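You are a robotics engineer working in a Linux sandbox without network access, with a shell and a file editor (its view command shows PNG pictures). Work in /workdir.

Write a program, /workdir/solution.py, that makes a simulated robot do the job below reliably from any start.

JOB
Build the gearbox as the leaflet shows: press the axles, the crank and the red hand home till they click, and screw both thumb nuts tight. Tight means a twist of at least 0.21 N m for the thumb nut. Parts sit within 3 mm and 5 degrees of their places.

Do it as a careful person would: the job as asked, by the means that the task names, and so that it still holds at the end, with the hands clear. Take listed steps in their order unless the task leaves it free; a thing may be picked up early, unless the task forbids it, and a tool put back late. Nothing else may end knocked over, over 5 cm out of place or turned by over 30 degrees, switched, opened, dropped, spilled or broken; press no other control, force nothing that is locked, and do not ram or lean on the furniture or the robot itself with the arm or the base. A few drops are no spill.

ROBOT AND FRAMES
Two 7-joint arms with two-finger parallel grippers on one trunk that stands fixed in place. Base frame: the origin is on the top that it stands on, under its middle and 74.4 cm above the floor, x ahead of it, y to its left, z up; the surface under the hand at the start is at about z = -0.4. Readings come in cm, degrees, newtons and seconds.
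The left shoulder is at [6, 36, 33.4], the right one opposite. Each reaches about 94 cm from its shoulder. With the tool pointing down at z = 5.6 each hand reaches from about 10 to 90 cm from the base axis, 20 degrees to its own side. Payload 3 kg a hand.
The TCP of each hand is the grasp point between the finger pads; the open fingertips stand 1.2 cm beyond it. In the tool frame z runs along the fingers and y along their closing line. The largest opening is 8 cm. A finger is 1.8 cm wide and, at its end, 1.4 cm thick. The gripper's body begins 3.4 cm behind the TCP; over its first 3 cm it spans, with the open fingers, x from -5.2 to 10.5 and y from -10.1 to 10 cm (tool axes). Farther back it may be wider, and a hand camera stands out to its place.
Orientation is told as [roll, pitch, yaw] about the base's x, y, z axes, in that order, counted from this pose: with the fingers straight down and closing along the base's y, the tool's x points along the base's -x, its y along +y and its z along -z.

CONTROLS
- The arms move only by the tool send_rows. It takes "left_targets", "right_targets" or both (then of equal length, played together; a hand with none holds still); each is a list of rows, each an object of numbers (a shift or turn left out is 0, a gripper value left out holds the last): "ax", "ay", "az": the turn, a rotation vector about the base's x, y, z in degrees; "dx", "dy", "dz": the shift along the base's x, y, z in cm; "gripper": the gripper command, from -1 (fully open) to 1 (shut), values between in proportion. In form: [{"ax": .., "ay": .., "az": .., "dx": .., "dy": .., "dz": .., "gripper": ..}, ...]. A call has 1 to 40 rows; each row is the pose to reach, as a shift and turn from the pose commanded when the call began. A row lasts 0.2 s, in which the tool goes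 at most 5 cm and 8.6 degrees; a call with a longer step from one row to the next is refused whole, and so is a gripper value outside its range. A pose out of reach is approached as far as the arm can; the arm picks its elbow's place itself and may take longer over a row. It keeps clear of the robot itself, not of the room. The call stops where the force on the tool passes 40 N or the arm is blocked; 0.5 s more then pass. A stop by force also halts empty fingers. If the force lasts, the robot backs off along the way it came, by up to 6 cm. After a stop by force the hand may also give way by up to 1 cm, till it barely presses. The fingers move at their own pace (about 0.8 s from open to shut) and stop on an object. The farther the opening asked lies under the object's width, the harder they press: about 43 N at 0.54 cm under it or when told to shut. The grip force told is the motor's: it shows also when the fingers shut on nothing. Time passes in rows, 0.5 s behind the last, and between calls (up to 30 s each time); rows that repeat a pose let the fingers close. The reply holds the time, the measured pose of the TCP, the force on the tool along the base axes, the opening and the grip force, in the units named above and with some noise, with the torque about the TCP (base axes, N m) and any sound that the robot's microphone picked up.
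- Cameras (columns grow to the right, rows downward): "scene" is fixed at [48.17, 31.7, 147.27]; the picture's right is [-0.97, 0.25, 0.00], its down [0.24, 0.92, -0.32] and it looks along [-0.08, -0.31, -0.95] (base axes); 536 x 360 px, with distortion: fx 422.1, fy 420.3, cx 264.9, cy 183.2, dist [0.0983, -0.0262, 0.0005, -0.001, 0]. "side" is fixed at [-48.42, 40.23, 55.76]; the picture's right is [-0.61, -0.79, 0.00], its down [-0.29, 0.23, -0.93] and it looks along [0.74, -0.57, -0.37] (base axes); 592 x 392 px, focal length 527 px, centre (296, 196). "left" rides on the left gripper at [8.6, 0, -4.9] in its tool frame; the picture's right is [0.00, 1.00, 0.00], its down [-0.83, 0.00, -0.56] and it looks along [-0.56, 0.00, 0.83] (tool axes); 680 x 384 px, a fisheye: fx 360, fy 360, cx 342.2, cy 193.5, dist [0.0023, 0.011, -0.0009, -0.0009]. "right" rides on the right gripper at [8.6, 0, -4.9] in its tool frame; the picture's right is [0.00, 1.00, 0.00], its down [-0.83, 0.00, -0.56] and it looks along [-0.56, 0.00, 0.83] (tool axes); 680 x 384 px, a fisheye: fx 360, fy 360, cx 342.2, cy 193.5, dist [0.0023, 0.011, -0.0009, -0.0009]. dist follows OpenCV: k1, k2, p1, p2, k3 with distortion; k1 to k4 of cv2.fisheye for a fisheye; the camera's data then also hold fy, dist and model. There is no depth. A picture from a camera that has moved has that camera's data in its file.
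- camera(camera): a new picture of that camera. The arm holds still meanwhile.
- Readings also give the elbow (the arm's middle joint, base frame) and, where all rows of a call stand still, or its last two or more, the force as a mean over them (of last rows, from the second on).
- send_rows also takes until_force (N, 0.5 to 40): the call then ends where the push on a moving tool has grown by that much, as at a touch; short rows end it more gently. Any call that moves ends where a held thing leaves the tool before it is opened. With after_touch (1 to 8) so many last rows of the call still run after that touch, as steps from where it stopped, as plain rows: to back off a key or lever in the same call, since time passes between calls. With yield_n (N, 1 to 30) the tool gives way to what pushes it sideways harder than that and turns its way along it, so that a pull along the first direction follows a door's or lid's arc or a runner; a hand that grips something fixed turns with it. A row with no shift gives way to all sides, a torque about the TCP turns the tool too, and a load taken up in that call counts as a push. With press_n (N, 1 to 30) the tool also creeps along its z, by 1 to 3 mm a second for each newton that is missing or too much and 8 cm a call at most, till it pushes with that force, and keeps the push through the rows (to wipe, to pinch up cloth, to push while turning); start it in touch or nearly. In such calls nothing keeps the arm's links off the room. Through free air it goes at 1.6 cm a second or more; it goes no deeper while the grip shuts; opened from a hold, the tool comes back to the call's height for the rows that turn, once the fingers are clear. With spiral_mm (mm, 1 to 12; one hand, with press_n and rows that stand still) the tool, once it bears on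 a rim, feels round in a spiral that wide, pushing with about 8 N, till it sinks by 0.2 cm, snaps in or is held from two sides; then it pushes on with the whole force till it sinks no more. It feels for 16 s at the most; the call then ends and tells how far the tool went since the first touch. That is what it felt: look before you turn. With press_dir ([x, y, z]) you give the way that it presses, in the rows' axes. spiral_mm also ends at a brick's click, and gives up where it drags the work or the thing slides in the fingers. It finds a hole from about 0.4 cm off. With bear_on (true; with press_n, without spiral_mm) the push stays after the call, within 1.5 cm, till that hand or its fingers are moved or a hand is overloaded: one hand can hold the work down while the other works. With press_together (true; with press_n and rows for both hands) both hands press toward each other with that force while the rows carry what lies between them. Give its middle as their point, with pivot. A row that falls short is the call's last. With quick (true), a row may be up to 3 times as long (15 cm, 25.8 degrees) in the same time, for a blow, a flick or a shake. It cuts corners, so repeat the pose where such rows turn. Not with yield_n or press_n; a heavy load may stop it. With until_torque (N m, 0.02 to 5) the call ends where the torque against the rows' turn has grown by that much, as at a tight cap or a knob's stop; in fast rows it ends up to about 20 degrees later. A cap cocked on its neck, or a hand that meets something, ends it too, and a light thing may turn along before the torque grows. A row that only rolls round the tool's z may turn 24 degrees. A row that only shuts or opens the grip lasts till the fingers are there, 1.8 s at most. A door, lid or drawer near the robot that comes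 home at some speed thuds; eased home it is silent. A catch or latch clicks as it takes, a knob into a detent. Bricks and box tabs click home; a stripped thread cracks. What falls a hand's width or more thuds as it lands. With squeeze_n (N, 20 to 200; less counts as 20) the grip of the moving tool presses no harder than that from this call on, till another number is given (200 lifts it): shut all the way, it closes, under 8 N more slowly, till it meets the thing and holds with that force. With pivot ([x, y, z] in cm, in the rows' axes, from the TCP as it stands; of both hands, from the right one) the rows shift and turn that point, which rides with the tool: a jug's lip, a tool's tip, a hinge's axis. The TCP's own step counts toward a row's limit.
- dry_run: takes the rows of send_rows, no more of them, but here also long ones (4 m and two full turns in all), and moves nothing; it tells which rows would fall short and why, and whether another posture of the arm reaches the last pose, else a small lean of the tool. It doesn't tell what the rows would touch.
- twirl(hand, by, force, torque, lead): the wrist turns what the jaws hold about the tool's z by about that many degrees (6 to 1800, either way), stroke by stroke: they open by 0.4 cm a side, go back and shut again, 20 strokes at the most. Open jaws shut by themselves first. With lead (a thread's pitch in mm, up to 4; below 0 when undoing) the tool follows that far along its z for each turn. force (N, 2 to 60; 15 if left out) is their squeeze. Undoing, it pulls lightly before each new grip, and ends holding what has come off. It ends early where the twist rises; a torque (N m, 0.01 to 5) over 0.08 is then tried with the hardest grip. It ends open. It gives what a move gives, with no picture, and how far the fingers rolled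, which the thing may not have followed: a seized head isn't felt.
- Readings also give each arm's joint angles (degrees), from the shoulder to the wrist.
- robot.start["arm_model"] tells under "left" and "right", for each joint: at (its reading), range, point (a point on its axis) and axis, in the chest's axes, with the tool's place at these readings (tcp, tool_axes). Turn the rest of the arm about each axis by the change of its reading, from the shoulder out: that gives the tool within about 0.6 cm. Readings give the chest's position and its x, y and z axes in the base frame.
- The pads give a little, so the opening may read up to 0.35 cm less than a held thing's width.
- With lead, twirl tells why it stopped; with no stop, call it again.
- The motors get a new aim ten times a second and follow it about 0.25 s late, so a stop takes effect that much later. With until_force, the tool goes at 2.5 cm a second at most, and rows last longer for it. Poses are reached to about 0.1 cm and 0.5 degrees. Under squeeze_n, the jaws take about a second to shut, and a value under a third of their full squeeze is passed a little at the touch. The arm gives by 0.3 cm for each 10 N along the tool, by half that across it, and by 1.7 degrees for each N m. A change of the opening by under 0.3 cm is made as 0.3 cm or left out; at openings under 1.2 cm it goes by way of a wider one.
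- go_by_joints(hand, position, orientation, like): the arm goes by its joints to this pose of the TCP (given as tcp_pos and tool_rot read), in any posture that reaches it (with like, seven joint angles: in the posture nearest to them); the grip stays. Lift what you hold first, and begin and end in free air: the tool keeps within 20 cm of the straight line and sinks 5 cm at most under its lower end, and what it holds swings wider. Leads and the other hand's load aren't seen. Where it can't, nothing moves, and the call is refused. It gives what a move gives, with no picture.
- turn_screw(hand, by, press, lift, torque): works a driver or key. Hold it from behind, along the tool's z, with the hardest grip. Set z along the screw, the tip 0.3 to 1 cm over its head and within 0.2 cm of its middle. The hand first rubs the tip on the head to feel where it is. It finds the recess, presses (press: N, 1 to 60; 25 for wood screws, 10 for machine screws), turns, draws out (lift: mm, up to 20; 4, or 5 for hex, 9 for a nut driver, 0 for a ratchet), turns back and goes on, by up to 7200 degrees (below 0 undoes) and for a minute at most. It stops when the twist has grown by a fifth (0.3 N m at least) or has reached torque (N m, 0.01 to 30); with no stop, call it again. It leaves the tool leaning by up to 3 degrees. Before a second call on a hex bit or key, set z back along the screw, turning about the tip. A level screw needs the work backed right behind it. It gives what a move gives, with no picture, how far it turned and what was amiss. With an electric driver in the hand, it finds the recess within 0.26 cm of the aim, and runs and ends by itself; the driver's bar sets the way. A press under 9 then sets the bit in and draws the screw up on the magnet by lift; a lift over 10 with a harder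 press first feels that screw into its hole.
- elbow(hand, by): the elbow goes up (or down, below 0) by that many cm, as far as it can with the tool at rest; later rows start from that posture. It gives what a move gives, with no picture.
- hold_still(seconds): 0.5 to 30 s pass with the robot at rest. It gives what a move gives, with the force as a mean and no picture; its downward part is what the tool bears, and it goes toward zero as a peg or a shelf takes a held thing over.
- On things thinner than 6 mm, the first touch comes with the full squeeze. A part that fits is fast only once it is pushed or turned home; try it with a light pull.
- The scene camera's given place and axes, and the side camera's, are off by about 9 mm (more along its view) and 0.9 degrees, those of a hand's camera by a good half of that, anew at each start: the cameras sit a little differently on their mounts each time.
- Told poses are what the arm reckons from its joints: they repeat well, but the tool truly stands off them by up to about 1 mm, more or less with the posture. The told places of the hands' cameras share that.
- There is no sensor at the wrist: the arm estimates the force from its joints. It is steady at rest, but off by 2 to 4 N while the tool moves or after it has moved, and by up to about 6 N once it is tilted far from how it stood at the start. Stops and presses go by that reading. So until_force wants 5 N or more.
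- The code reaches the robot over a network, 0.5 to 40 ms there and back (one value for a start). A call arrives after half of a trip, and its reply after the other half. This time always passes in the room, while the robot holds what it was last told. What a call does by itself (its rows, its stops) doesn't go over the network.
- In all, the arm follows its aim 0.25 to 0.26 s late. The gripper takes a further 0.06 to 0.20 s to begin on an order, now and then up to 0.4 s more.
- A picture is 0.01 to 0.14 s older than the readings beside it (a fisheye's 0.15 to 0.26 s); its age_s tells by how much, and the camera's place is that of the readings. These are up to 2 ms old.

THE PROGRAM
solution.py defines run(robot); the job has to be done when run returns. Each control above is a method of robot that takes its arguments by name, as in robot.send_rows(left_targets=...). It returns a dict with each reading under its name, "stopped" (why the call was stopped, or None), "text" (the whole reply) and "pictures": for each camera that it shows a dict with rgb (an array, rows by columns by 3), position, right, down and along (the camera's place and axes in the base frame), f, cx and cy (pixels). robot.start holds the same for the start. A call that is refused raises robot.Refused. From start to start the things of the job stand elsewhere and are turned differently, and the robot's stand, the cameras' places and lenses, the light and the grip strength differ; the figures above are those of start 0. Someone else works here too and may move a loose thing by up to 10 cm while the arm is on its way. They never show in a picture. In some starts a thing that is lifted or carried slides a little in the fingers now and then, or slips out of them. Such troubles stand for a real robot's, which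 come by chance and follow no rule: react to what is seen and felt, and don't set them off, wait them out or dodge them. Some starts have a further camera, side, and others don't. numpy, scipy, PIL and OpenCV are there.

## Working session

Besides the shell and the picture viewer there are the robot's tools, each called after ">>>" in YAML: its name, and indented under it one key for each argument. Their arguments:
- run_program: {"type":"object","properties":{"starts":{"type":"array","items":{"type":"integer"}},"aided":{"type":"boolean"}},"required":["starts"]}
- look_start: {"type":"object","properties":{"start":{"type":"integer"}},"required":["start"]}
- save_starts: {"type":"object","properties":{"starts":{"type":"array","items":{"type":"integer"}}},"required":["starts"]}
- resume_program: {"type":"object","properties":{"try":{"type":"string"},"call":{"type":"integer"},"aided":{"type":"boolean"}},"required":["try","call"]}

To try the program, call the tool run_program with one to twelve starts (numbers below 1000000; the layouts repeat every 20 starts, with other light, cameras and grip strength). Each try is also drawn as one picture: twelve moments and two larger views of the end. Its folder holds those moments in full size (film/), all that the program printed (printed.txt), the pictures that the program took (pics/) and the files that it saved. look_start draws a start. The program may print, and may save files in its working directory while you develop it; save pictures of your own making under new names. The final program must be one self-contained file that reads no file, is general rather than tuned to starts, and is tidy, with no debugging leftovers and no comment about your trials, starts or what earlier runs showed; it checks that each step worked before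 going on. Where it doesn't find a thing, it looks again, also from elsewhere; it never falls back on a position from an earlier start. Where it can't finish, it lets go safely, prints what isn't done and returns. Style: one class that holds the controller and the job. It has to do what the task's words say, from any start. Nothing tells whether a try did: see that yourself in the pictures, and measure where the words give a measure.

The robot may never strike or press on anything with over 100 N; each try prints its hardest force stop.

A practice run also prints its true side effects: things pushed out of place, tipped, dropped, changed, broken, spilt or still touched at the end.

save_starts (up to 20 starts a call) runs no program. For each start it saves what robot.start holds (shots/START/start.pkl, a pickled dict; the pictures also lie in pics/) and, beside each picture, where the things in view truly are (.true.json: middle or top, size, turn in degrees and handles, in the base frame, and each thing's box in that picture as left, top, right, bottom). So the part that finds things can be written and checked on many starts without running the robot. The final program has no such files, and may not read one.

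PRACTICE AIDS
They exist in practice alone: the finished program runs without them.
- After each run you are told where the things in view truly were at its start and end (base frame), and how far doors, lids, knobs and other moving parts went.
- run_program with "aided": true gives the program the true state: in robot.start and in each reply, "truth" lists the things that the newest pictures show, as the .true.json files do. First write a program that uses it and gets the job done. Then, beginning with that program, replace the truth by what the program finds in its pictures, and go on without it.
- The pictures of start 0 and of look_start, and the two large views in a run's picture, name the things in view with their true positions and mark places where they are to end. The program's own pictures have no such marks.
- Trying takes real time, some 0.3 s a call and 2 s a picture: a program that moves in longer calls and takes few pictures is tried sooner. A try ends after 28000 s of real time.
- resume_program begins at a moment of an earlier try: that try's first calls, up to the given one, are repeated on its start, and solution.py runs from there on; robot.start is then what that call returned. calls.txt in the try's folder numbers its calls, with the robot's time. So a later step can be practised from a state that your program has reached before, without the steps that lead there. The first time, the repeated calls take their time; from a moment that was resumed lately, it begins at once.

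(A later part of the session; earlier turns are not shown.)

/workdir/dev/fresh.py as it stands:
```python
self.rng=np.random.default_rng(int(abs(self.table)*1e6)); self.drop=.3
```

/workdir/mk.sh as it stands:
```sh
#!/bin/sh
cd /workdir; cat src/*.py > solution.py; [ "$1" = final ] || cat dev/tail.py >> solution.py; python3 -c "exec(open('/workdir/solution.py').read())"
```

```bash
cd /workdir && cat src/40_survey.py src/50_plan.py
```

```text
    # ================================================================== looking round
    def look(self, hand):
        """A picture from a hand, taken once the arm has come to rest."""
        self.call("hold_still", seconds=0.7)
        return self.view(hand, self.robot.camera(camera=hand)["pictures"][hand], self.tool(hand), self.opening(hand))

    def look_from(self, hand, pose):
        """A picture from a pose, or None if the arm does not get there."""
        station = next(self.stations(hand, [SimpleNamespace(way=[pose], opening=self.opening(hand), cost=0)]), None)
        return self.look(hand) if station and self.travel(hand, station.joints) else None

    def inspect(self, place, count, height=14.0):
        """Pictures of a place from just above everything that stands there, each from another side."""
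        views, bearings = [], list(range(0, 360, 20))
        for hand in sorted(self.HANDS, key=lambda hand: abs(self.apart(place, self.shoulder[hand]) - 42)):
            while len(views) < count:
                options = []
                for bearing, pitch, (slant, extra) in product(bearings, (0, -20, 25), ((34, 0), (45, 2), (25, 8))):
                    tool = self.pose(yaw=bearing, pitch=pitch) @ self.DOWN
                    eye = self.apply(tool, self.CAMERA) + (0, 0, self.table + height + extra)
                    spot = place - self.toward(bearing) * (eye[2] - place[2]) * np.tan(np.radians(slant - pitch / 2))
                    tool[:3, 3] = (*(spot - eye)[:2], self.table + height + extra)
                    options.append(SimpleNamespace(way=[tool], opening=8, bearing=bearing, cost=abs(pitch) / 40 + extra / 8))
                try:
                    station = self.go_to(self.stations(hand, options, self.blocks()))
                except self.Setback:
                    break
                views.append(self.look(hand))
                bearings = [bearing for bearing in bearings if abs(self.wrap(bearing - station.bearing)) > 70]
        return views

    def sweep(self, shift=0.0):
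        """Pictures of the table all round both arms, from above everything that stands on it."""
        views = []
        for hand in self.HANDS:
            self.park(self.other(hand))
            for bearing, reach, pitch in ((-72, 36, 36), (-40, 34, 40), (-40, 44, 5), (-3, 44, 5), (-3, 34, 40),
                                          (35, 34, 40), (35, 44, 5), (70, 34, 36)):
                bearing = bearing * self.SIDE[hand] + shift
                place = self.shoulder[hand] * (1, 1, 0) + self.toward(bearing) * reach + (0, 0, 33)
                view = self.look_from(hand, self.pose(place, bearing, pitch) @ self.DOWN)
                if view:
                    self.chart(view)
                    views.append(view)
        self.outline_unknown()
        return views

    def calibrate(self, hand, views, over_base, rise=0.7):
        """Works out how a camera sits on its mount from the fingers in some views and the base in others."""
        fingers = [SimpleNamespace(**{**vars(view), "hidden": view.border}) for view in views]
        mounts = np.array([np.linalg.inv(view.tool) @ view.told for view in views])

        def cameras(values):
            around = [np.linalg.inv(self.nudged(self.base.pose, values[6:])) @ view.told for view in over_base]
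            return np.array([*mounts, *around]) @ self.nudged(np.eye(4), values)

        values = self.adjust(fingers + over_base, [self.TIPS] * len(views) + [self.kinds["base"].shape] * len(over_base),
                             cameras, (0.5, 0.5, 0.8, 0.5, 0.5, 0.5, 1, 1, rise, 0.1, 0.1, 2), (40, 25, 14, 8, 4, 3, 2))
        self.seating[hand] = self.nudged(np.eye(4), values)
        if over_base:
            self.base.pose = self.nudged(self.base.pose, values[6:] * (1, 1, 1, 0, 0, 1))

    def circle_base(self, hand):
        """Pictures of the base from one spot above it, with the wrist turned between them."""
        self.park(self.other(hand))
        line = (self.base.pose[:3, 3] - self.shoulder[hand]) * (1, 1, 0)
        place = self.shoulder[hand] * (1, 1, 0) + self.toward(self.heading(line)) * np.clip(np.hypot(*line[:2]), 36, 68)
        views = [self.look_from(hand, self.pose(place + (0, 0, 16), self.heading(line) + turn * self.SIDE[hand])
                                @ self.DOWN) for turn in (90, 0, -90, -180)]
        return [view for view in views if view]

    def identify(self, views, names, fallen=False, least=0.55):
        """Adds the things of some kinds to the parts, looking closer where in doubt; returns the kinds still short."""
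        inspected, doubts = [], [None]
        while doubts and len(inspected) < 12 - 7 * fallen:
            colours = {self.kinds[name].colour for name in names if self.lacking(name)}
            found = [part for name, kind in self.kinds.items() if kind.colour in colours
                     for part in self.candidates(views, name, fallen)]
            seen, doubts = list(self.parts), []
            for part in sorted(found, key=lambda part: -part.belief):
                if not self.claimed(self.middle(part), part.kind, seen):
                    seen.append(part)
                    close = any(self.apart(self.middle(part), place) < 3 for place in inspected)
                    if part.name in names and self.lacking(part.name) and part.belief > (least if close else 0.75 + fallen):
                        self.parts.append(part)
                    elif part.belief > least - 0.2 and not close:
                        doubts.append(part)
            colours = {self.kinds[name].colour for name in names if self.lacking(name)}
            doubts = {part.kind.colour: self.middle(part) for part in doubts[::-1] if part.kind.colour in colours}
            for place in doubts.values():
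                inspected.append(place)
                views = views + self.inspect(place, 3)
        return [name for name in names if self.lacking(name)]

    def lacking(self, name):
        return self.kinds[name].count - sum(part.name == name for part in self.parts)

    def search(self, views, names, fallen):
        """Looks for the things of some kinds in some views and then all over the table; returns the kinds still short."""
        for shift in (18, -18):
            if not self.identify(views, names, fallen, 0.68 if fallen else 0.55):
                return []
            views = self.sweep(shift)
            if self.base:
                views += self.inspect(self.apply(self.base.pose, (shift / 2, 0, self.PLATE)), 3, 18)
            fallen = fallen or shift < 0
        return self.identify(views, names, fallen)

    def gauge(self, fingers):
        """Calibrates both cameras on the base, whose height is felt, and on some views of the fingers."""
        close = {}
        for hand in self.HANDS[::-1]:
            close[hand], before = self.circle_base(hand), (self.seating[hand], self.base.pose)
            self.calibrate(hand, fingers[hand], close[hand])
            if not self.base_confirmed and any(self.support(view, self.base.kind.shape, self.base.pose) < 0.3
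                                               for view in close[hand]):
                self.seating[hand], self.base.pose = before
                raise self.Setback("the base is not where it was", self.base)
        self.table = self.base.pose[2, 3]
        self.table += self.feel(0, self.PLATE)
        for hand in self.HANDS:
            self.base.pose[2, 3] = self.table
            self.calibrate(hand, fingers[hand], close[hand], 0.02)
        return True

    def survey(self):
        """Maps the table, calibrates the cameras and finds the parts."""
        for hand in self.HANDS:
            self.chart(self.look(hand))
        for hand in self.HANDS:
            self.park(hand)
            self.chart(self.look(hand))
        views = self.sweep()
        own = {hand: [view for view in views if view.hand == hand] for hand in self.HANDS}
        for hand in self.HANDS:
            self.calibrate(hand, own[hand], [])
        if self.search(views, ["base"], False):
            raise self.Setback("the base was not found")
        self.base = self.parts[0]
        self.persist(lambda _: self.gauge({hand: own[hand][:4] for hand in self.HANDS}), self.steps[0])
        self.search(views, [name for name in self.kinds if name not in ("base", "axle")], False)
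        for holder, slot in product(self.loose("holder"), self.SLOTS):
            self.parts.append(self.part("axle", holder.pose @ self.pose((slot, 0, 0.6)), holder.belief))
        grid = np.array(list(product(range(-20, 90), range(-100, 101), [self.table])))
        self.wood[self.cells(grid[self.block_gaps(grid, self.blocks()) < 3])] = 1

    def loose(self, name):
        return [part for part in self.parts if part.name == name and part.seat is None]

    def locate(self, part, guesses=()):
        """Finds a thing again that has slipped or was moved: at some guessed poses, near by, or anywhere."""
        kind, before = part.kind, part.pose
        views = self.inspect(np.r_[self.middle(part)[:2], self.table + 2], 3, 16)
        poses = [*guesses] + [self.refit(views, kind, pose, (9, 6, 4)) for pose in (before, *guesses) if views]
        found = max((self.part(part.name, pose, self.belief(views, kind, pose)) for pose in poses if views),
                    key=lambda trial: trial.belief, default=self.part(part.name, before, 1))
        self.parts = [other for other in self.parts if other is not part]
        count = len(self.parts)
        if found.belief < 0.55 or any(rival.belief > found.belief + 0.1 and self.claimed(self.middle(rival), kind, [found])
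                                      for rival in self.candidates(views * (found.belief < 0.85), part.name, True)):
            self.search(views, [part.name], True)
            if len(self.parts) == count:
                raise self.Setback(f"the {part.name} is lost")
            found = self.parts.pop(count)
        part.pose, part.belief = found.pose, found.belief
        self.parts.append(part)
        if part.name == "holder":
            part.pose = part.pose @ self.pose(yaw=180 * (part.pose[:3, 0] @ before[:3, 0] < 0))
            for axle in self.loose("axle"):
                if self.in_holder(axle.pose, before):
                    axle.pose = part.pose @ np.linalg.inv(before) @ axle.pose

    @staticmethod
    def in_holder(pose, holder):
        return pose[2, 2] > 0.99 and (np.abs((np.linalg.inv(holder) @ pose)[:3, 3]) < (7, 1, 1)).all()

    def holders_of(self, pose):
        return [holder for holder in self.loose("holder") if self.in_holder(pose, holder.pose)]

    def blocks(self, without=None, finished=False):
        """The things on the table as rounded blocks: x, y, yaw, half length, half width, rounding, top.

        One part may be left out, and the gearbox may be taken as finished.
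        """
        left_out = without, self.load and self.load.part
        things = [(part.kind, self.place_of(part)) for part in self.parts if all(part is not other for other in left_out)]
        things += [(self.kinds[step.name], self.base.pose @ self.seat(step)) for step in self.steps if finished]
        rows = []
        for kind, pose in things:
            solids = [solid for solids in kind.shape.values() for solid in solids]
            if kind is self.kinds["base"]:
                solids = kind.shape["grey"] + [self.cylinder(0.4, 0, self.STUD_TOP, x) for x in self.STUDS]
            for solid in solids:
                corners = self.apply(pose, solid)
                centre, size, yaw = cv2.minAreaRect(corners[:, :2].astype(np.float32))
                rounding = min(size) / 2 * (len(solid) > 8 and abs(pose[2, 2]) > 0.9)
                top = corners[:, 2].max() - 0.25 * (min(size) > 3)
                rows.append((*centre, yaw, size[0] / 2 - rounding, size[1] / 2 - rounding, rounding, top))
        return np.reshape(rows, (-1, 7))

    def place_of(self, part):
        return part.pose if part.seat is None else self.base.pose @ part.seat

    # ================================================================== choosing how to take a part
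    def way_to(self, tool, lift=3.0):
        """The way by which the tool comes down to a pose, and leaves it."""
        above = self.raised(tool, lift)
        return [self.shifted(above, -4 * tool[:3, 2]), above, tool]

    def holds(self, part):
        """Ways to close the fingers on a part: its pose once held, the pads' place and heading, its width there."""
        def hold(at, yaw, width, cost=0.0, swivel=0):
            place = self.apply(pose, at)
            return SimpleNamespace(pose=self.pose(place, swivel) @ self.shifted(pose, -place), place=place, yaw=yaw + swivel,
                                   width=width, span=width + abs(swivel) / 19, cost=cost + abs(swivel) / 25)

        kind = part.kind
        for pose in (part.pose, part.pose @ self.pose((0, 0, kind.height), roll=180))[:kind.ends]:
            facing = self.heading(pose[:3, 2])
            if kind.ends == 2 and pose[2, 2] < -0.5:
                continue
            if abs(pose[2, 2]) > 0.995 or part.name == "bridge":
                for shift, skew in product(kind.shifts, kind.skews):
                    yield hold((shift, 0, kind.grip), self.heading(pose[:3, 0]) + skew, kind.width, abs(shift) / 6)
            elif part.name == "crank" or pose[2, 2] < -0.5:
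                line = self.toward(facing + 90) @ pose[:3, :3]
                across = kind.corners @ line
                yield hold(line * (across.min() + across.max()) / 2 + (0, 0, 1.45), facing, np.ptp(across))
            else:
                for swivel in (0, 25, -25, 50, -50) if kind.top > 3 else (0,):
                    yield hold((0, 0, kind.grip + 0.3), facing, kind.width, 0, swivel)
                    if part.name == "axle":
                        yield hold((0, 0, 4.2), facing, kind.width, 0.7, swivel)
            ends = [(0, kind.top)] + [(3.33, kind.height)] * (part.name == "crank")
            for (x, length), swivel in product(ends, (0, 30, -30)) if abs(pose[2, 2]) < 0.2 else ():
                yield hold((x, 0, length / 2), facing + 90, length, length / 8, swivel)

    def hang(self, tool):
        """How far the fingers' corners and the gripper's body reach down from the middle of the pads."""
        return (0.85 * abs(tool[2, 2]) + 0.9 * abs(tool[2, 0]),
                (self.PALM[:, 3] - (self.PALM[:, :3] - (0, 0, self.PAD)) @ tool[2, :3]).max())

    def grasps(self, part, tilt, play=0.0):
        """The holds of a part as options for the tool, which leans about the fingers' closing line.

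        A tool that leans far may also stay back a little and hold the part with the tips of its pads.
        """
        heights = self.apply(part.pose, part.kind.corners)[:, 2]
        floor = max(heights.min(), self.table)
        lift = max([3 + 1.5 * bool(self.holders_of(part.pose))]
                   + [self.table + step.entry + 1 - floor for step in self.steps if self.on_pin(part.pose, step)])
        for hold, turn, back in product(self.holds(part), (0, 180), (0, 0.4, 0.7) if tilt > 45 else (0,)):
            tool = self.pose(hold.place + back * self.toward(hold.yaw + turn), hold.yaw + turn, tilt) @ self.DOWN
            corner, body = self.hang(tool)
            tool[2, 3] = max(tool[2, 3] + (corner - 0.85 - back) * (hold.pose[2, 2] > 0.995),
                             floor + 0.05 + corner, self.table + 0.1 + body)
            if tool[2, 3] - corner + back < heights.max() - 0.45 and hold.span < 7.6:
                tool = self.shifted(tool, -self.PAD * tool[:3, 2])
                yield SimpleNamespace(part=part, pose=hold.pose, held=np.linalg.inv(tool) @ hold.pose, width=hold.width,
                                      tilt=tilt, way=self.way_to(tool, lift), opening=min(hold.span + play, 8),
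                                      cost=hold.cost + (tilt / 36) ** 2 + 2 * back)

    def pickups(self, hand, part, tilt, blocks):
        """The stations at which a hand can take a part; of a round one that stands, only the best."""
        alike = part.kind.turns == 1 and abs(part.pose[2, 2]) > 0.995
        for play in (1.8, 0.7):
            found = list(islice(self.stations(hand, self.grasps(part, tilt, play), blocks), 1 if alike else None))
            if found:
                break
        return found

    def in_reach(self, part, blocks):
        return any(self.pickups(hand, part, tilt, blocks) for tilt, hand in product(self.TILTS, self.HANDS))

    def pushes(self, part):
        """Yields options for the tool to push a part into reach with one fingertip."""
        corners, others, everything = self.apply(part.pose, part.kind.corners), self.blocks(part), self.blocks()
        floor, middle = max(corners[:, 2].min(), self.table), self.middle(part)
        for line in map(self.toward, range(0, 360, 20)):
            gaps = [self.block_gaps(np.vstack([corners, middle]) + far * line, others[others[:, -1] > floor]).min()
                    for far in range(13)]
            ends = (far for far in (3, 6, 9, 12) if min(gaps[1:far + 1]) > min(gaps[0], 0.3)
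                    and self.in_reach(self.part(part.name, self.shifted(part.pose, (far - 1) * line), 1), others))
            behind = ((corners - middle) @ line).min() - 1.5
            for far, yaw, tilt, side in product(islice(ends, 1), range(0, 360, 15), self.TILTS, (0, 1, -1)):
                tool = self.pose(middle * (1, 1, 0), yaw, tilt) @ self.DOWN @ self.pose((0, 4.7 * side, -0.7))
                corner, body = self.hang(tool)
                tool[2, 3] = max(floor + 0.15 + corner, self.table + 0.1 + body) - self.PAD * tool[2, 2]
                way = self.way_to(self.shifted(tool, behind * line))
                if (self.table + 0.4 + body - corner < middle[2] + 0.2
                        and self.room_gap(*self.tool_balls(np.array(way), 8 * abs(side)), everything).min() > 0.2):
                    way += [self.shifted(way[-1], gone * line) for gone in np.linspace(0, far + 0.6, 4)[1:]]
                    yield SimpleNamespace(way=way, opening=8 * abs(side), shift=far * line,
                                          cost=far / 6 + abs(self.wrap(yaw - self.heading(line), 90)) / 30)

    def seat(self, step, turn=0.0):
        return self.pose((step.x, 0, step.home), turn)

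    def on_pin(self, pose, step):
        """Whether a part in some pose is, at any depth, on the pin or in the hole of a step."""
        pose = np.linalg.inv(self.base.pose) @ pose
        return pose[2, 2] > 0.95 and self.apart(pose[:3, 3], (step.x, 0)) < 1.15 and pose[2, 3] < step.entry - 0.1

    def approach(self, step, held, turn):
        """Tool poses for a step: over its hole or pin, at its mouth, and as far down as the hand may follow."""
        home = self.base.pose @ self.seat(step, turn) @ np.linalg.inv(held)
        mouth = self.raised(home, step.entry - step.home)
        return [self.raised(mouth, 3), mouth, self.raised(home, max(self.table + step.entry - 2.9 - home[2, 3], 0))]

    def deliveries(self, hand, step, held, blocks):
        """Yields the stations at which a hand that holds a part so can do a step, the best first."""
        kind = self.kinds[step.name]
        turns = {1: range(0, 360, 15), 2: (0, 180)}.get(kind.turns, (0,)) if self.rightable(held) else ()
        return self.stations(hand, [SimpleNamespace(way=self.approach(step, held, turn), opening=kind.width + 1,
                                                    turn=turn, cost=max(0.6 + held[2, 2], 0)) for turn in turns], blocks)

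    @staticmethod
    def rightable(held):
        """Whether leaning the tool brings a part that is held so upright."""
        return held[2, 2] < -0.05 and abs(held[1, 2]) < 0.2

    def free_spots(self, part, hands, blocks):
        """Yields bare places of the table, some way apart; first the roomy ones near the part and in easy reach."""
        spots = np.array(list(product(range(4, 70, 2), range(-84, 85, 2), [self.table])))
        room = np.min([self.block_gaps(spots, blocks), self.margin[self.cells(spots)] - 6, np.hypot(*spots.T[:2]) - 16,
                       cv2.distanceTransform(self.wood, cv2.DIST_L2, 5)[self.cells(spots)]], 0) - part.kind.width / 2
        strain = np.max([np.abs(np.hypot(*(spots - self.shoulder[hand]).T[:2]) - 52) for hand in hands], 0)
        cost = np.linalg.norm(spots - part.pose[:3, 3], axis=1) - 8 * np.minimum(room, 6) + 5 * np.maximum(strain - 16, 0)
        cost[(room < 2) | (strain > 28)] = np.inf
        while cost.min() < np.inf:
            spot = spots[cost.argmin()]
            cost[np.linalg.norm(spots - spot, axis=1) < 5] = np.inf
            yield spot

    def setdowns(self, pickup, held, taker):
        """Yields stations at which a held part can be put down for a hand to take it anew: upright, or else lying."""
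        part, kind = pickup.part, pickup.part.kind
        blocks, outline = self.blocks(part, True), self.balls(kind)[:, :3]
        pitches = {np.degrees(np.arctan2(held[0, 2], -held[2, 2])).clip(-41, 66), pickup.tilt, -24, -35, 50, 56}
        leans = {pitch: np.degrees(np.arccos((self.pose(pitch=pitch) @ self.DOWN @ held)[2, 2].clip(-1, 1))) for pitch in pitches}
        standing = {pitch: lean / 40 for pitch, lean in leans.items() if lean < kind.sway}
        lying = {pitch: 3 + (lean - 90) ** 2 / 800 for pitch, lean in leans.items()
                 if abs(lean - 90) < 36 and (pitch == pickup.tilt or abs(held[1, 2]) < 0.2)}
        for costs, hand, tilt in (standing, taker.hand, taker.tilt), (lying, taker.hand, -20), (lying, pickup.hand, -20):
            for spot in islice(self.free_spots(part, (pickup.hand, hand), blocks), 40 * bool(costs)):
                options = []
                for pitch, turn in product(costs, range(0, 360, 30)):
                    tool = self.pose(yaw=self.heading(pickup.way[-1][:3, 1]) + turn, pitch=pitch) @ self.DOWN
                    foot = self.apply(tool @ held, kind.corners)[:, 2].min()
                    tool[:3, 3] = (*(spot - (tool @ held)[:3, 3])[:2], self.table + 0.1 - foot)
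                    under = self.apply(tool @ held, outline) * (1, 1, 0)
                    if self.block_gaps(under, blocks).min() > 2 and self.wood[self.cells(under)].all():
                        options.append(SimpleNamespace(way=self.way_to(tool), opening=min(pickup.width + 1.2, 8),
                                                       cost=costs[pitch]))
                for station in islice(self.stations(pickup.hand, options, blocks), 1 + 3 * (kind.turns > 1)):
                    station.pose = station.way[-1] @ held
                    if costs is standing:
                        station.pose = self.pose((*station.pose[:2, 3], self.table), self.heading(station.pose[:3, 0]))
                    onward = self.pickups(hand, self.part(part.name, station.pose, 1), tilt, blocks)
                    if any(self.rightable(each.held) for each in onward):
                        yield station

    def takers(self, step, blocks):
        """For each hand that can do a step with a part taken upright, the easiest lean of its tool."""
        model = self.part(step.name, self.pose((0, 0, self.table)), 1)
        for hand in self.HANDS:
            best = SimpleNamespace(cost=np.inf)
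            for tilt in self.TILTS:
                for grasp in islice(self.grasps(model, tilt), 1 if model.kind.turns == 1 else None):
                    for delivery in islice(self.deliveries(hand, step, grasp.held, blocks), int(grasp.cost < best.cost)):
                        if grasp.cost + 1.5 * delivery.cost < best.cost:
                            best = SimpleNamespace(hand=hand, tilt=tilt, cost=grasp.cost + 1.5 * delivery.cost)
            if best.cost < np.inf:
                yield best

    def plan(self, step, parts):
        """The best pickup of one of some parts for a step, and the taker for whom to put it down first, if any."""
        least, best, pickups = np.inf, (None, None), []
        for part in parts:
            blocks = self.blocks(part)
            for tilt, hand in product(self.TILTS + (-10, -24) * bool(part.pose[2, 2] < 0.95), self.HANDS):
                for pickup in self.pickups(hand, part, tilt, blocks) if (tilt / 36) ** 2 + 0.2 < least else ():
                    pickups.append(pickup)
                    for delivery in islice(self.deliveries(hand, step, pickup.held, blocks), 1):
                        askew = pickup.pose[2, 2] < 0.995 or pickup.pose[2, 3] > self.table + 3.5
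                        cost = pickup.cost + 1.5 * delivery.cost + 4 * (askew and part.kind.sway > 0)
                        if cost < least and pickup.width == part.kind.width:
                            least, best = cost, (pickup, None)
        takers = list(self.takers(step, self.blocks(parts[0]))) if least > 1.5 else []
        for pickup, taker in sorted(product(pickups, takers), key=lambda pair: (
                not self.rightable(pair[0].held), pair[0].cost + pair[1].cost)):
            cost = 1.2 + pickup.cost + taker.cost
            if cost + 0.3 + 3 * (not self.rightable(pickup.held)) < least:
                for setdown in islice(self.setdowns(pickup, pickup.held, taker), 1):
                    if cost + setdown.cost < least:
                        least, best = cost + setdown.cost, (pickup, taker)
        return best
```

```bash
cd /workdir && cat dev/tail.py; cat dev/lg.sh; ./mk.sh; tail -3 solution.py
```

```text
# ---- development tail
import time, pickle, traceback
np.set_printoptions(suppress=True, linewidth=200, precision=2)
TN={'gearbox base':'base','short brass collar':'short collar','medium brass collar':'medium collar','tall brass collar':'tall collar','input pinion':'pinion','output gear':'green gear','pillar sleeve':'sleeve','wooden bridge':'bridge','scale ring':'ring','steel axle':'axle','thumb nut':'nut','indicator hand':'red hand','crank':'crank'}
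class Dev(GearboxBuilder):
    fuse=None; todrop=0; drop=0; n=0; cur=None; skip=(); early=True
    def __init__(self,robot):
        self.log=[]; self.t0=time.time(); self.keys=set(robot.start)-{'heard'}; self.states={}
        if 'arm_model' not in robot.start: robot.start['arm_model']=pickle.load(open('/workdir/runs/%s/log.pkl'%open('/workdir/dev/resume.txt').read().split()[0],'rb'))[0]['arm_model']
        if 'time' not in robot.start: robot.start.update(robot.hold_still(seconds=.5))
        super().__init__(robot)
    def call(self,control,**a):
        if self.load and self.fuse is not None:
            self.fuse-=1
            if self.fuse<0 or control=='hold_still':
                self.fuse=None; h=self.load.hand; print('  DROP',self.cur.name,self.tool(h)[:3,3].round())
                for v in (1-min(self.opening(h)+1.2,8)/4,1): self.robot.send_rows(**{h+'_targets':[{'gripper':v}]}); self.n+=1
        self.n+=1; old=self.state
        h=a.get('hand') or ('left' if 'left_targets' in a else 'right')
        try: super().call(control,**a)
        except self.robot.Refused as e:
            self.n-=1; print(f'    #{self.n} REFUSED',control,e); raise
        finally:
          r=self.state
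          if control!='hold_still' and r is not old or r.get('heard'):
            o={k:v for k,v in a.items() if not k.endswith('targets') and k not in('hand','position','orientation','like')}
            x={k:v for k,v in r.items() if k not in self.keys and 'mean' not in k and k!='truth' and 'allow' not in k and 'so far' not in k and 'stopped' not in k}
            print(f'    #{self.n}',h[0],control[:4],o or '',np.array(r[h+'_tcp_pos']),np.array(r[h+'_tool_rot']),'F',np.array(r[h+'_ft_force']),'Tz',r[h+'_wrist_torque'][2],'op',r[h+'_opening'],r[h+'_finger_force'],(r['stopped'] or '').split(';')[0].split(': ')[-1][:70],x or '')
    def free_turn(self,*a):
        self.n+=1; k=super().free_turn(*a); print('  free turn',k*8); return k
    def look(self,hand):
        self.call('hold_still',seconds=0.7); r=self.robot.camera(camera=hand); self.n+=1; p=r['pictures'][hand]
        self.log.append(dict(n=self.n,hand=hand,tool=self.tool(hand),opening=self.opening(hand),truth=r.get('truth'),seating=dict(self.seating),table=self.table,cur=self.cur and self.cur.name,
            by=traceback.extract_stack()[-2].name+'<'+traceback.extract_stack()[-4].name,held=self.load and self.load.held,
            parts=[(q.name,q.pose.copy(),q.seat) for q in self.parts],joints={h:self.joints(h) for h in self.HANDS},pic={k:v for k,v in p.items() if k!='rgb'}))
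        T=[t for t in r.get('truth') or [] if self.cur and (TN.get(t['name'])==self.cur.name or t['name']=='double gear' and self.cur.name==('white gear' if t['size'][2]>4 else 'blue gear') or t['name'] not in TN and t['name']!='double gear' and self.cur.name.split()[-1] in t['name'])]
        T=sorted(T,key=lambda t:self.apart(t['centre'],self.tool(hand)[:3,3]))[:1]
        print(f'    #{self.n} look',*[(t['centre'],t.get('yaw'),t.get('tilt'),t.get('foot_top_z')) for t in T])
        return self.view(hand,p,self.tool(hand),self.opening(hand))
    def survey(self):
        if self.state['time']>1:
            run,n,*m=open('/workdir/dev/resume.txt').read().split()
            st=pickle.loads(pickle.load(open(f'/workdir/runs/{run}/states.pkl','rb'))[int(n)]); k=st.pop('index'); vars(self).update(st); self.n=int((m or [n])[0]); self.skip=set(range(k)); self.early=False
            for p in self.parts: p.kind=self.kinds[p.name]
            exec(open('/workdir/dev/patch.py').read(),dict(globals(),self=self)); return
        super().survey()
        exec(open('/workdir/dev/fresh.py').read(),dict(globals(),self=self))
        print('table',round(self.table,3))
        for p in self.parts: print('part',p.name,p.pose[:3,3],round(p.belief,2))
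    def persist(self,action,step):
        k=[s is step for s in self.steps].index(True)
        if k in self.skip or action==self.make_room and not self.early: return
        if action==self.attempt:
            self.todrop=self.drop and self.rng.random()<self.drop
            self.states[self.n]=pickle.dumps(dict({k:getattr(self,k) for k in 'parts base seating table wood margin free walls tints backward'.split()},index=k))
            print('STEP',k,'#',self.n,step.name,step.x,'t',self.state['time'],'real',round(time.time()-self.t0),'base',self.base.pose[:3,3],round(self.heading(self.base.pose[:3,0]),2),flush=True)
        super().persist(action,step)
    def pick(self,p):
        self.cur=p.part; was=p.part.pose[:3,3].copy(); print('  pick',p.part.name,p.hand,was,'tilt',p.tilt,'w',round(p.width,1),'cost',round(p.cost,2),p.joints.round())
        if self.todrop: self.todrop=0; self.fuse=int(self.rng.integers(1,6))
        super().pick(p); print('  picked: op',self.load.width,'held',self.load.held[:3,3])
    def put_down(self,s):
        p=self.load.part; super().put_down(s); print('  put down',p.name,p.pose[:3,3],round(p.pose[2,2],2))
    def feel(self,x,top,*a,**k):
        r=super().feel(x,top,*a,**k); print('  feel',x,round(top,2),'->',round(r,3)); return r
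    def agreement(self,v,s,p):
        r=super().agreement(v,s,p); by=traceback.extract_stack()[-2].name
        if by in('pick','settle','thread'): print('  agree',by,r and round(r,2))
        return r
    def sight_base(self,hand):
        was=self.base.pose.copy(); super().sight_base(hand); d=self.difference(self.base.pose,was)[[0,1,5]]
        if np.abs(d[:2]).max()>.15: print('  base moved',d)
    def support(self,*a):
        r=super().support(*a); print('  support' if r<.55 else '    #%d support'%self.n,round(r,2)); return r
    def locate(self,part,*a):
        was=part.pose[:3,3].copy(); super().locate(part,*a); print('  located',part.name,was,'->',part.pose[:3,3],'up',round(part.pose[2,2],2),'belief',round(part.belief,2))
def run(robot):
    g=Dev(robot)
    try: g.build()
    except Exception: print(traceback.format_exc())
    pickle.dump(({k:v for k,v in robot.start.items() if k!='pictures'},g.log),open('log.pkl','wb'))
    pickle.dump(g.states,open('states.pkl','wb'))
    print('END t',g.state['time'],'real',round(time.time()-g.t0)); print(' '*3000)
#!/bin/sh
# lg.sh RUN FROM TO
awk -v a=$2 -v b=$3 '/^    #/{n=substr($1,2)+0} n>=a&&n<=b' /workdir/runs/$1/printed.txt | sed "s/  */ /g; s/\[ /[/g; s/ \]/]/g; s/{.until_force.: /u/; s/the force on the tool changed[^{]*/PUSH/; s/the torque grew[^{]*/TORQUE/; s/'//g; s/ send / /" | cut -c1-150
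    pickle.dump(({k:v for k,v in robot.start.items() if k!='pictures'},g.log),open('log.pkl','wb'))
    pickle.dump(g.states,open('states.pkl','wb'))
    print('END t',g.state['time'],'real',round(time.time()-g.t0)); print(' '*3000)
```

>>> run_program:
  starts: [12,13,15,16,18,21,36,7]
  aided: true

```text
start 12: the program ran to its end; ended at 1792 s after 1097 calls; force stops 0; side effects: none; picture: runs/042_start12/film.png
truly, at the start (base frame, cm): gearbox base middle [31.9, 24.2, 4.5], turned -95.0 degrees; short brass collar middle [21.3, 24.3, -0.4], turned 175.0 degrees; short brass collar middle [39.7, 20.4, -0.4], turned -72.0 degrees; medium brass collar middle [20.2, 15.0, 0.1], turned 175.0 degrees; tall brass collar middle [60.0, -5.1, 0.7], turned 31.0 degrees; input pinion middle [7.2, 49.1, 2.5], turned 171.0 degrees; double gear middle [19.6, -14.5, 1.2], turned 69.0 degrees; double gear middle [47.9, 67.8, 0.7], turned -73.0 degrees; output gear middle [6.6, 11.5, 1.7], turned -86.0 degrees; pillar sleeve middle [33.2, 53.2, 1.8], turned 60.0 degrees; pillar sleeve middle [16.7, 27.3, 1.8], turned 103.0 degrees; wooden bridge middle [46.5, 15.3, -0.4], turned 76.0 degrees; scale ring middle [46.1, -11.8, -0.5], turned 14.0 degrees; steel axle middle [28.0, 61.2, 3.4], turned 177.0 degrees; steel axle middle [27.8, 57.2, 3.4], turned 177.0 degrees; steel axle middle [27.5, 53.2, 3.4], turned 177.0 degrees
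truly, at the end (base frame, cm): gearbox base middle [31.8, 24.2, 4.5], turned -95.0 degrees; short brass collar middle [32.1, 26.9, 1.6], turned 157.0 degrees; short brass collar middle [32.5, 32.3, 1.6], turned -40.0 degrees; medium brass collar middle [31.6, 21.5, 2.1], turned 152.0 degrees; tall brass collar middle [31.1, 16.0, 2.7], turned 53.0 degrees; input pinion middle [32.5, 32.4, 5.5], turned 138.0 degrees; double gear middle [32.0, 26.9, 4.2], turned 90.0 degrees; double gear middle [31.6, 21.4, 4.8], turned -144.0 degrees; output gear middle [31.1, 16.0, 6.9], turned -55.0 degrees; pillar sleeve middle [33.0, 38.6, 3.8], turned 55.0 degrees; pillar sleeve middle [30.6, 9.8, 3.8], turned 98.0 degrees; wooden bridge middle [31.8, 24.2, 6.9], turned 85.0 degrees; scale ring middle [31.1, 16.0, 7.9], turned 77.0 degrees; steel axle middle [32.5, 32.3, 3.6], turned 113.0 degrees; steel axle middle [32.0, 26.9, 3.6], turned 113.0 degrees; steel axle middle [31.6, 21.5, 3.6], turned 99.0 degrees

start 13: the program ran to its end; ended at 1661 s after 819 calls; force stops 1, the hardest at 40 N; side effects: none; picture: runs/042_start13/film.png
truly, at the start (base frame, cm): gearbox base middle [19.3, 5.7, 5.2], turned 97.0 degrees; short brass collar middle [42.8, -21.9, 0.3], turned -38.0 degrees; short brass collar middle [48.4, -6.3, 0.3], turned -172.0 degrees; medium brass collar middle [15.6, -26.5, 0.9], turned -122.0 degrees; tall brass collar middle [27.0, -15.3, 1.4], turned -112.0 degrees; input pinion middle [36.5, 40.4, 3.3], turned 78.0 degrees; double gear middle [55.1, -30.5, 2.0], turned 124.0 degrees; double gear middle [57.6, 53.5, 1.4], turned 1.0 degrees; output gear middle [35.0, -18.3, 2.5], turned 7.0 degrees; pillar sleeve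 middle [23.2, 28.4, 2.5], turned 61.0 degrees; pillar sleeve middle [26.2, -26.0, 2.5], turned 173.0 degrees; wooden bridge middle [41.3, 10.3, 0.3], turned -88.0 degrees; scale ring middle [32.2, 11.7, 0.3], turned -52.0 degrees; steel axle middle [26.3, 49.9, 4.2], turned -173.0 degrees; steel axle middle [26.8, 45.9, 4.2], turned -173.0 degrees; steel axle middle [27.3, 41.9, 4.2], turned -173.0 degrees
truly, at the end (base frame, cm): gearbox base middle [19.3, 5.7, 5.2], turned 97.0 degrees; short brass collar middle [19.6, 3.0, 2.3], turned 12.0 degrees; short brass collar middle [20.3, -2.4, 2.3], turned 176.0 degrees; tall brass collar middle [18.3, 13.8, 3.5], turned -89.0 degrees; input pinion middle [20.2, -2.5, 6.3], turned -115.0 degrees; double gear middle [19.7, 3.0, 5.0], turned -116.0 degrees; double gear middle [19.0, 8.4, 5.5], turned -7.0 degrees; output gear middle [18.2, 13.9, 7.7], turned -90.0 degrees; pillar sleeve middle [17.6, 20.1, 4.5], turned 36.0 degrees; pillar sleeve middle [21.0, -8.7, 4.5], turned -152.0 degrees; wooden bridge middle [9.8, 5.2, 0.3], turned -77.0 degrees; scale ring middle [32.2, 11.7, 0.3], turned -52.0 degrees; steel axle middle [20.2, -2.5, 4.4], turned 100.0 degrees; steel axle middle [19.6, 3.0, 4.4], turned 133.0 degrees; steel axle middle [18.3, 13.8, 4.4], turned 141.0 degrees; steel axle middle [19.0, 8.4, 4.4], turned -84.0 degrees

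start 15: the program ran to its end; ended at 2538 s after 1470 calls; force stops 1, the hardest at 40 N; side effects: none; picture: runs/042_start15/film.png
truly, at the start (base frame, cm): gearbox base middle [25.8, 13.6, 4.6], turned -88.0 degrees; short brass collar middle [0.8, -9.7, -0.3], turned 82.0 degrees; short brass collar middle [26.3, -6.4, -0.3], turned -142.0 degrees; medium brass collar middle [24.1, -31.1, 0.2], turned 84.0 degrees; tall brass collar middle [42.2, -22.6, 0.8], turned 115.0 degrees; input pinion middle [13.0, 21.0, 2.6], turned 158.0 degrees; double gear middle [52.0, -12.2, 1.3], turned 134.0 degrees; double gear middle [17.9, 58.5, 0.8], turned -102.0 degrees; output gear middle [10.7, 3.3, 1.8], turned 20.0 degrees; pillar sleeve middle [45.3, 10.0, 1.8], turned -12.0 degrees; pillar sleeve middle [20.3, -6.5, 1.8], turned -127.0 degrees; wooden bridge middle [39.4, 13.3, -0.3], turned -86.0 degrees; scale ring middle [27.2, -21.1, -0.4], turned -61.0 degrees; steel axle middle [22.3, 46.7, 3.5], turned -178.0 degrees; steel axle middle [22.5, 42.7, 3.5], turned -178.0 degrees; steel axle middle [22.7, 38.7, 3.5], turned -178.0 degrees
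truly, at the end (base frame, cm): gearbox base middle [25.8, 13.6, 4.6], turned -88.0 degrees; short brass collar middle [25.6, 21.8, 1.7], turned 170.0 degrees; medium brass collar middle [25.9, 10.9, 2.2], turned 99.0 degrees; tall brass collar middle [26.1, 5.4, 2.8], turned 99.0 degrees; input pinion middle [25.6, 21.8, 5.6], turned 179.0 degrees; double gear middle [25.7, 16.4, 4.3], turned -104.0 degrees; double gear middle [25.9, 10.9, 4.9], turned 176.0 degrees; output gear middle [26.0, 5.5, 7.0], turned -12.0 degrees; pillar sleeve middle [26.2, -0.8, 3.8], turned -176.0 degrees; pillar sleeve middle [25.3, 28.1, 3.8], turned -61.0 degrees; wooden bridge middle [25.8, 13.7, 7.0], turned -88.0 degrees; scale ring middle [26.1, 5.5, 8.0], turned -117.0 degrees; steel axle middle [25.6, 21.8, 3.7], turned 123.0 degrees; steel axle middle [25.7, 16.3, 3.8], turned 105.0 degrees; steel axle middle [25.9, 10.9, 3.7], turned 107.0 degrees; steel axle middle [26.0, 5.5, 3.7], turned 153.0 degrees

start 16: the program ran to its end; ended at 1504 s after 933 calls; force stops 0; side effects: none; picture: runs/042_start16/film.png
truly, at the start (base frame, cm): gearbox base middle [29.3, 1.0, 4.6], turned -94.0 degrees; short brass collar middle [12.2, -18.6, -0.3], turned -27.0 degrees; short brass collar middle [15.9, -3.3, -0.3], turned -143.0 degrees; medium brass collar middle [14.4, -28.5, 0.2], turned -51.0 degrees; tall brass collar middle [21.2, -1.0, 0.8], turned -160.0 degrees; input pinion middle [45.7, -7.9, 2.6], turned 31.0 degrees; double gear middle [3.7, -20.4, 1.3], turned 85.0 degrees; double gear middle [53.9, 43.1, 0.8], turned 19.0 degrees; output gear middle [54.0, -21.9, 1.8], turned -151.0 degrees; pillar sleeve middle [52.2, 13.3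, 1.8], turned 143.0 degrees; pillar sleeve middle [14.7, 5.3, 1.8], turned -95.0 degrees; wooden bridge middle [38.7, 3.5, -0.3], turned -93.0 degrees; scale ring middle [41.5, -25.0, -0.4], turned 72.0 degrees; steel axle middle [24.6, 38.2, 3.5], turned -171.0 degrees; steel axle middle [25.2, 34.2, 3.5], turned -171.0 degrees; steel axle middle [25.9, 30.3, 3.5], turned -171.0 degrees
truly, at the end (base frame, cm): gearbox base middle [29.3, 1.0, 4.6], turned -94.0 degrees; short brass collar middle [29.6, 3.7, 1.7], turned -116.0 degrees; short brass collar middle [29.9, 9.1, 1.7], turned -54.0 degrees; medium brass collar middle [29.1, -1.7, 2.2], turned -78.0 degrees; tall brass collar middle [28.7, -7.1, 2.8], turned -169.0 degrees; input pinion middle [30.0, 9.1, 5.6], turned 50.0 degrees; double gear middle [29.6, 3.6, 4.3], turned 16.0 degrees; double gear middle [29.1, -1.8, 4.9], turned -48.0 degrees; output gear middle [28.6, -7.1, 7.0], turned 153.0 degrees; pillar sleeve middle [30.4, 15.5, 3.8], turned 154.0 degrees; pillar sleeve middle [28.3, -13.5, 3.8], turned -88.0 degrees; wooden bridge middle [37.2, 0.4, -0.3], turned -90.0 degrees; scale ring middle [41.5, -25.0, -0.4], turned 72.0 degrees; steel axle middle [28.7, -7.2, 3.7], turned -97.0 degrees; steel axle middle [29.1, -1.8, 3.7], turned 143.0 degrees; steel axle middle [29.6, 3.6, 3.7], turned -75.0 degrees

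start 18: the program ran to its end; ended at 2872 s after 1770 calls; force stops 0; side effects: none; picture: runs/042_start18/film.png
truly, at the start (base frame, cm): gearbox base middle [28.2, -10.3, 5.3], turned -87.0 degrees; short brass collar middle [19.6, -26.9, 0.4], turned 50.0 degrees; short brass collar middle [39.5, -34.4, 0.4], turned -10.0 degrees; medium brass collar middle [19.1, -55.1, 1.0], turned 98.0 degrees; tall brass collar middle [28.6, -36.4, 1.5], turned 38.0 degrees; input pinion middle [46.6, 4.6, 3.4], turned 110.0 degrees; double gear middle [60.1, -26.7, 2.1], turned 35.0 degrees; double gear middle [11.4, 22.1, 1.5], turned 31.0 degrees; output gear middle [11.2, -15.5, 2.6], turned -5.0 degrees; pillar sleeve middle [16.7, 5.3, 2.6], turned -157.0 degrees; pillar sleeve middle [44.6, -10.6, 2.6], turned 45.0 degrees; wooden bridge middle [37.3, -5.7, 0.4], turned -88.0 degrees; scale ring middle [30.8, -50.4, 0.4], turned -69.0 degrees; steel axle middle [23.4, 25.1, 4.3], turned -177.0 degrees; steel axle middle [23.6, 21.1, 4.3], turned -177.0 degrees; steel axle middle [23.8, 17.1, 4.3], turned -177.0 degrees
truly, at the end (base frame, cm): gearbox base middle [28.2, -10.3, 5.3], turned -87.0 degrees; short brass collar middle [27.8, -2.1, 2.4], turned 132.0 degrees; short brass collar middle [28.0, -7.6, 2.4], turned -17.0 degrees; medium brass collar middle [28.3, -13.0, 3.0], turned 157.0 degrees; tall brass collar middle [28.6, -18.5, 3.5], turned -56.0 degrees; input pinion middle [27.8, -2.2, 6.4], turned 75.0 degrees; double gear middle [51.7, -29.7, 2.1], turned -9.0 degrees; double gear middle [11.4, 22.1, 1.5], turned 31.0 degrees; output gear middle [11.2, -15.5, 2.6], turned -5.0 degrees; pillar sleeve middle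 [16.7, 5.3, 2.6], turned -157.0 degrees; pillar sleeve middle [44.6, -10.6, 2.6], turned 45.0 degrees; wooden bridge middle [38.1, 2.7, 0.4], turned -89.0 degrees; scale ring middle [30.8, -50.4, 0.4], turned -69.0 degrees; steel axle middle [28.6, -18.5, 4.5], turned -104.0 degrees; steel axle middle [28.3, -13.0, 4.5], turned 110.0 degrees; steel axle middle [28.0, -7.6, 4.5], turned -164.0 degrees

start 21: the program ran to its end; ended at 2332 s after 1244 calls; force stops 1, the hardest at 40 N; side effects: none; picture: runs/042_start21/film.png
truly, at the start (base frame, cm): gearbox base middle [28.7, 2.8, 4.6], turned -94.0 degrees; short brass collar middle [19.1, -37.2, -0.3], turned 37.0 degrees; short brass collar middle [43.3, -41.7, -0.3], turned 104.0 degrees; medium brass collar middle [34.7, -24.3, 0.2], turned 151.0 degrees; tall brass collar middle [16.5, -26.2, 0.8], turned -176.0 degrees; input pinion middle [35.0, 28.5, 2.6], turned 165.0 degrees; double gear middle [12.8, -6.9, 1.3], turned 70.0 degrees; double gear middle [36.4, 47.5, 0.8], turned 23.0 degrees; output gear middle [42.9, -25.6, 1.8], turned -87.0 degrees; pillar sleeve middle [47.4, 5.0, 1.9], turned 85.0 degrees; pillar sleeve middle [10.8, -15.6, 1.9], turned 174.0 degrees; wooden bridge middle [40.5, -3.5, -0.3], turned -93.0 degrees; scale ring middle [29.0, -37.5, -0.4], turned 2.0 degrees; steel axle middle [24.6, 37.6, 3.5], turned -167.0 degrees; steel axle middle [25.5, 33.7, 3.5], turned -167.0 degrees; steel axle middle [26.4, 29.8, 3.5], turned -167.0 degrees
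truly, at the end (base frame, cm): gearbox base middle [28.7, 2.7, 4.6], turned -94.0 degrees; input pinion middle [29.3, 10.9, 5.6], turned 173.0 degrees; double gear middle [29.0, 5.4, 4.3], turned 120.0 degrees; double gear middle [28.5, -0.1, 4.9], turned -51.0 degrees; output gear middle [28.1, -5.5, 7.0], turned -103.0 degrees; pillar sleeve middle [29.8, 17.2, 3.9], turned 82.0 degrees; pillar sleeve middle [27.7, -11.7, 3.9], turned -174.0 degrees; wooden bridge middle [28.7, 2.6, 7.0], turned -94.0 degrees; scale ring middle [28.1, -5.6, 8.0], turned 81.0 degrees; steel axle middle [28.1, -5.5, 3.7], turned -47.0 degrees; steel axle middle [28.5, 0.0, 3.7], turned 146.0 degrees; steel axle middle [28.9, 5.4, 3.7], turned 177.0 degrees; thumb nut middle [27.7, -11.7, 8.3], turned -105.0 degrees; thumb nut middle [29.8, 17.2, 8.3], turned -79.0 degrees; crank middle [29.2, 9.4, 9.5], turned -95.0 degrees; indicator hand middle [28.1, -6.2, 9.4], turned -94.0 degrees

start 36: the program ran to its end; ended at 1157 s after 656 calls; force stops 0; side effects: none; picture: runs/042_start36/film.png
truly, at the start (base frame, cm): gearbox base middle [29.3, 1.0, 4.8], turned -94.0 degrees; short brass collar middle [12.2, -18.6, -0.1], turned -27.0 degrees; short brass collar middle [15.9, -3.3, -0.1], turned -143.0 degrees; medium brass collar middle [14.4, -28.5, 0.5], turned -51.0 degrees; tall brass collar middle [21.2, -1.0, 1.0], turned -160.0 degrees; input pinion middle [45.7, -7.9, 2.9], turned 31.0 degrees; double gear middle [3.7, -20.4, 1.6], turned 85.0 degrees; double gear middle [53.9, 43.1, 1.0], turned 19.0 degrees; output gear middle [54.0, -21.9, 2.1], turned -151.0 degrees; pillar sleeve middle [52.2, 13.3, 2.1], turned 143.0 degrees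; pillar sleeve middle [14.7, 5.3, 2.1], turned -95.0 degrees; wooden bridge middle [38.7, 3.5, -0.1], turned -93.0 degrees; scale ring middle [41.5, -25.0, -0.1], turned 72.0 degrees; steel axle middle [24.6, 38.2, 3.8], turned -171.0 degrees; steel axle middle [25.2, 34.2, 3.8], turned -171.0 degrees; steel axle middle [25.9, 30.3, 3.8], turned -171.0 degrees
truly, at the end (base frame, cm): gearbox base middle [29.3, 1.0, 4.8], turned -94.0 degrees; short brass collar middle [12.2, -18.6, -0.1], turned -27.0 degrees; short brass collar middle [15.9, -3.3, -0.1], turned -143.0 degrees; medium brass collar middle [14.4, -28.5, 0.5], turned -51.0 degrees; tall brass collar middle [21.2, -1.0, 1.0], turned -160.0 degrees; input pinion middle [45.7, -7.9, 2.9], turned 31.0 degrees; double gear middle [3.7, -20.4, 1.6], turned 85.0 degrees; double gear middle [53.9, 43.1, 1.0], turned 19.0 degrees; output gear middle [54.0, -21.9, 2.1], turned -151.0 degrees; pillar sleeve middle [52.2, 13.3, 2.1], turned 143.0 degrees; pillar sleeve middle [14.7, 5.3, 2.1], turned -95.0 degrees; wooden bridge middle [43.9, 14.9, -0.1], turned -92.0 degrees; scale ring middle [41.5, -25.0, -0.1], turned 72.0 degrees; steel axle middle [24.6, -2.8, 2.0], turned 73.0 degrees; steel axle middle [27.4, -2.4, 1.8], turned 147.0 degrees; steel axle middle [29.5, 3.7, 4.0], turned 114.0 degrees

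start 7: the program ran to its end; ended at 1878 s after 1056 calls; force stops 0; side effects: none; picture: runs/042_start7/film.png
truly, at the start (base frame, cm): gearbox base middle [29.2, 21.2, 4.9], turned -81.0 degrees; short brass collar middle [13.4, -21.5, 0.0], turned 66.0 degrees; short brass collar middle [17.5, -11.2, 0.0], turned 35.0 degrees; medium brass collar middle [47.9, -9.4, 0.6], turned 106.0 degrees; tall brass collar middle [29.9, -17.3, 1.1], turned 20.0 degrees; input pinion middle [25.1, 62.2, 3.0], turned 40.0 degrees; double gear middle [12.5, 13.3, 1.7], turned 141.0 degrees; double gear middle [12.1, 47.3, 1.1], turned -78.0 degrees; output gear middle [31.4, -5.2, 2.2], turned 25.0 degrees; pillar sleeve middle [46.3, 22.6, 2.2], turned -2.0 degrees; pillar sleeve middle [50.3, 7.8, 2.2], turned -138.0 degrees; wooden bridge middle [39.2, 21.3, 0.0], turned -88.0 degrees; scale ring middle [41.5, -3.3, 0.0], turned 41.0 degrees; steel axle middle [25.6, 54.4, 3.9], turned -170.0 degrees; steel axle middle [26.3, 50.5, 3.9], turned -170.0 degrees; steel axle middle [27.0, 46.5, 3.9], turned -170.0 degrees
truly, at the end (base frame, cm): gearbox base middle [29.1, 21.2, 4.9], turned -81.0 degrees; medium brass collar middle [29.5, 18.6, 2.6], turned 87.0 degrees; input pinion middle [27.8, 29.4, 6.0], turned -33.0 degrees; double gear middle [28.6, 23.9, 4.7], turned 105.0 degrees; double gear middle [29.5, 18.5, 5.2], turned -176.0 degrees; output gear middle [30.3, 13.2, 7.4], turned -32.0 degrees; pillar sleeve middle [26.8, 35.5, 4.2], turned -70.0 degrees; pillar sleeve middle [31.2, 6.9, 4.2], turned -119.0 degrees; wooden bridge middle [29.1, 21.3, 7.4], turned 99.0 degrees; scale ring middle [30.4, 13.2, 8.3], turned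 73.0 degrees; steel axle middle [27.8, 29.3, 4.1], turned 114.0 degrees; steel axle middle [28.7, 23.9, 4.1], turned 129.0 degrees; steel axle middle [29.5, 18.5, 4.1], turned 129.0 degrees; steel axle middle [30.3, 13.1, 4.1], turned -157.0 degrees; thumb nut middle [31.3, 6.9, 8.7], turned -38.0 degrees; thumb nut middle [26.9, 35.6, 8.7], turned 5.0 degrees
```

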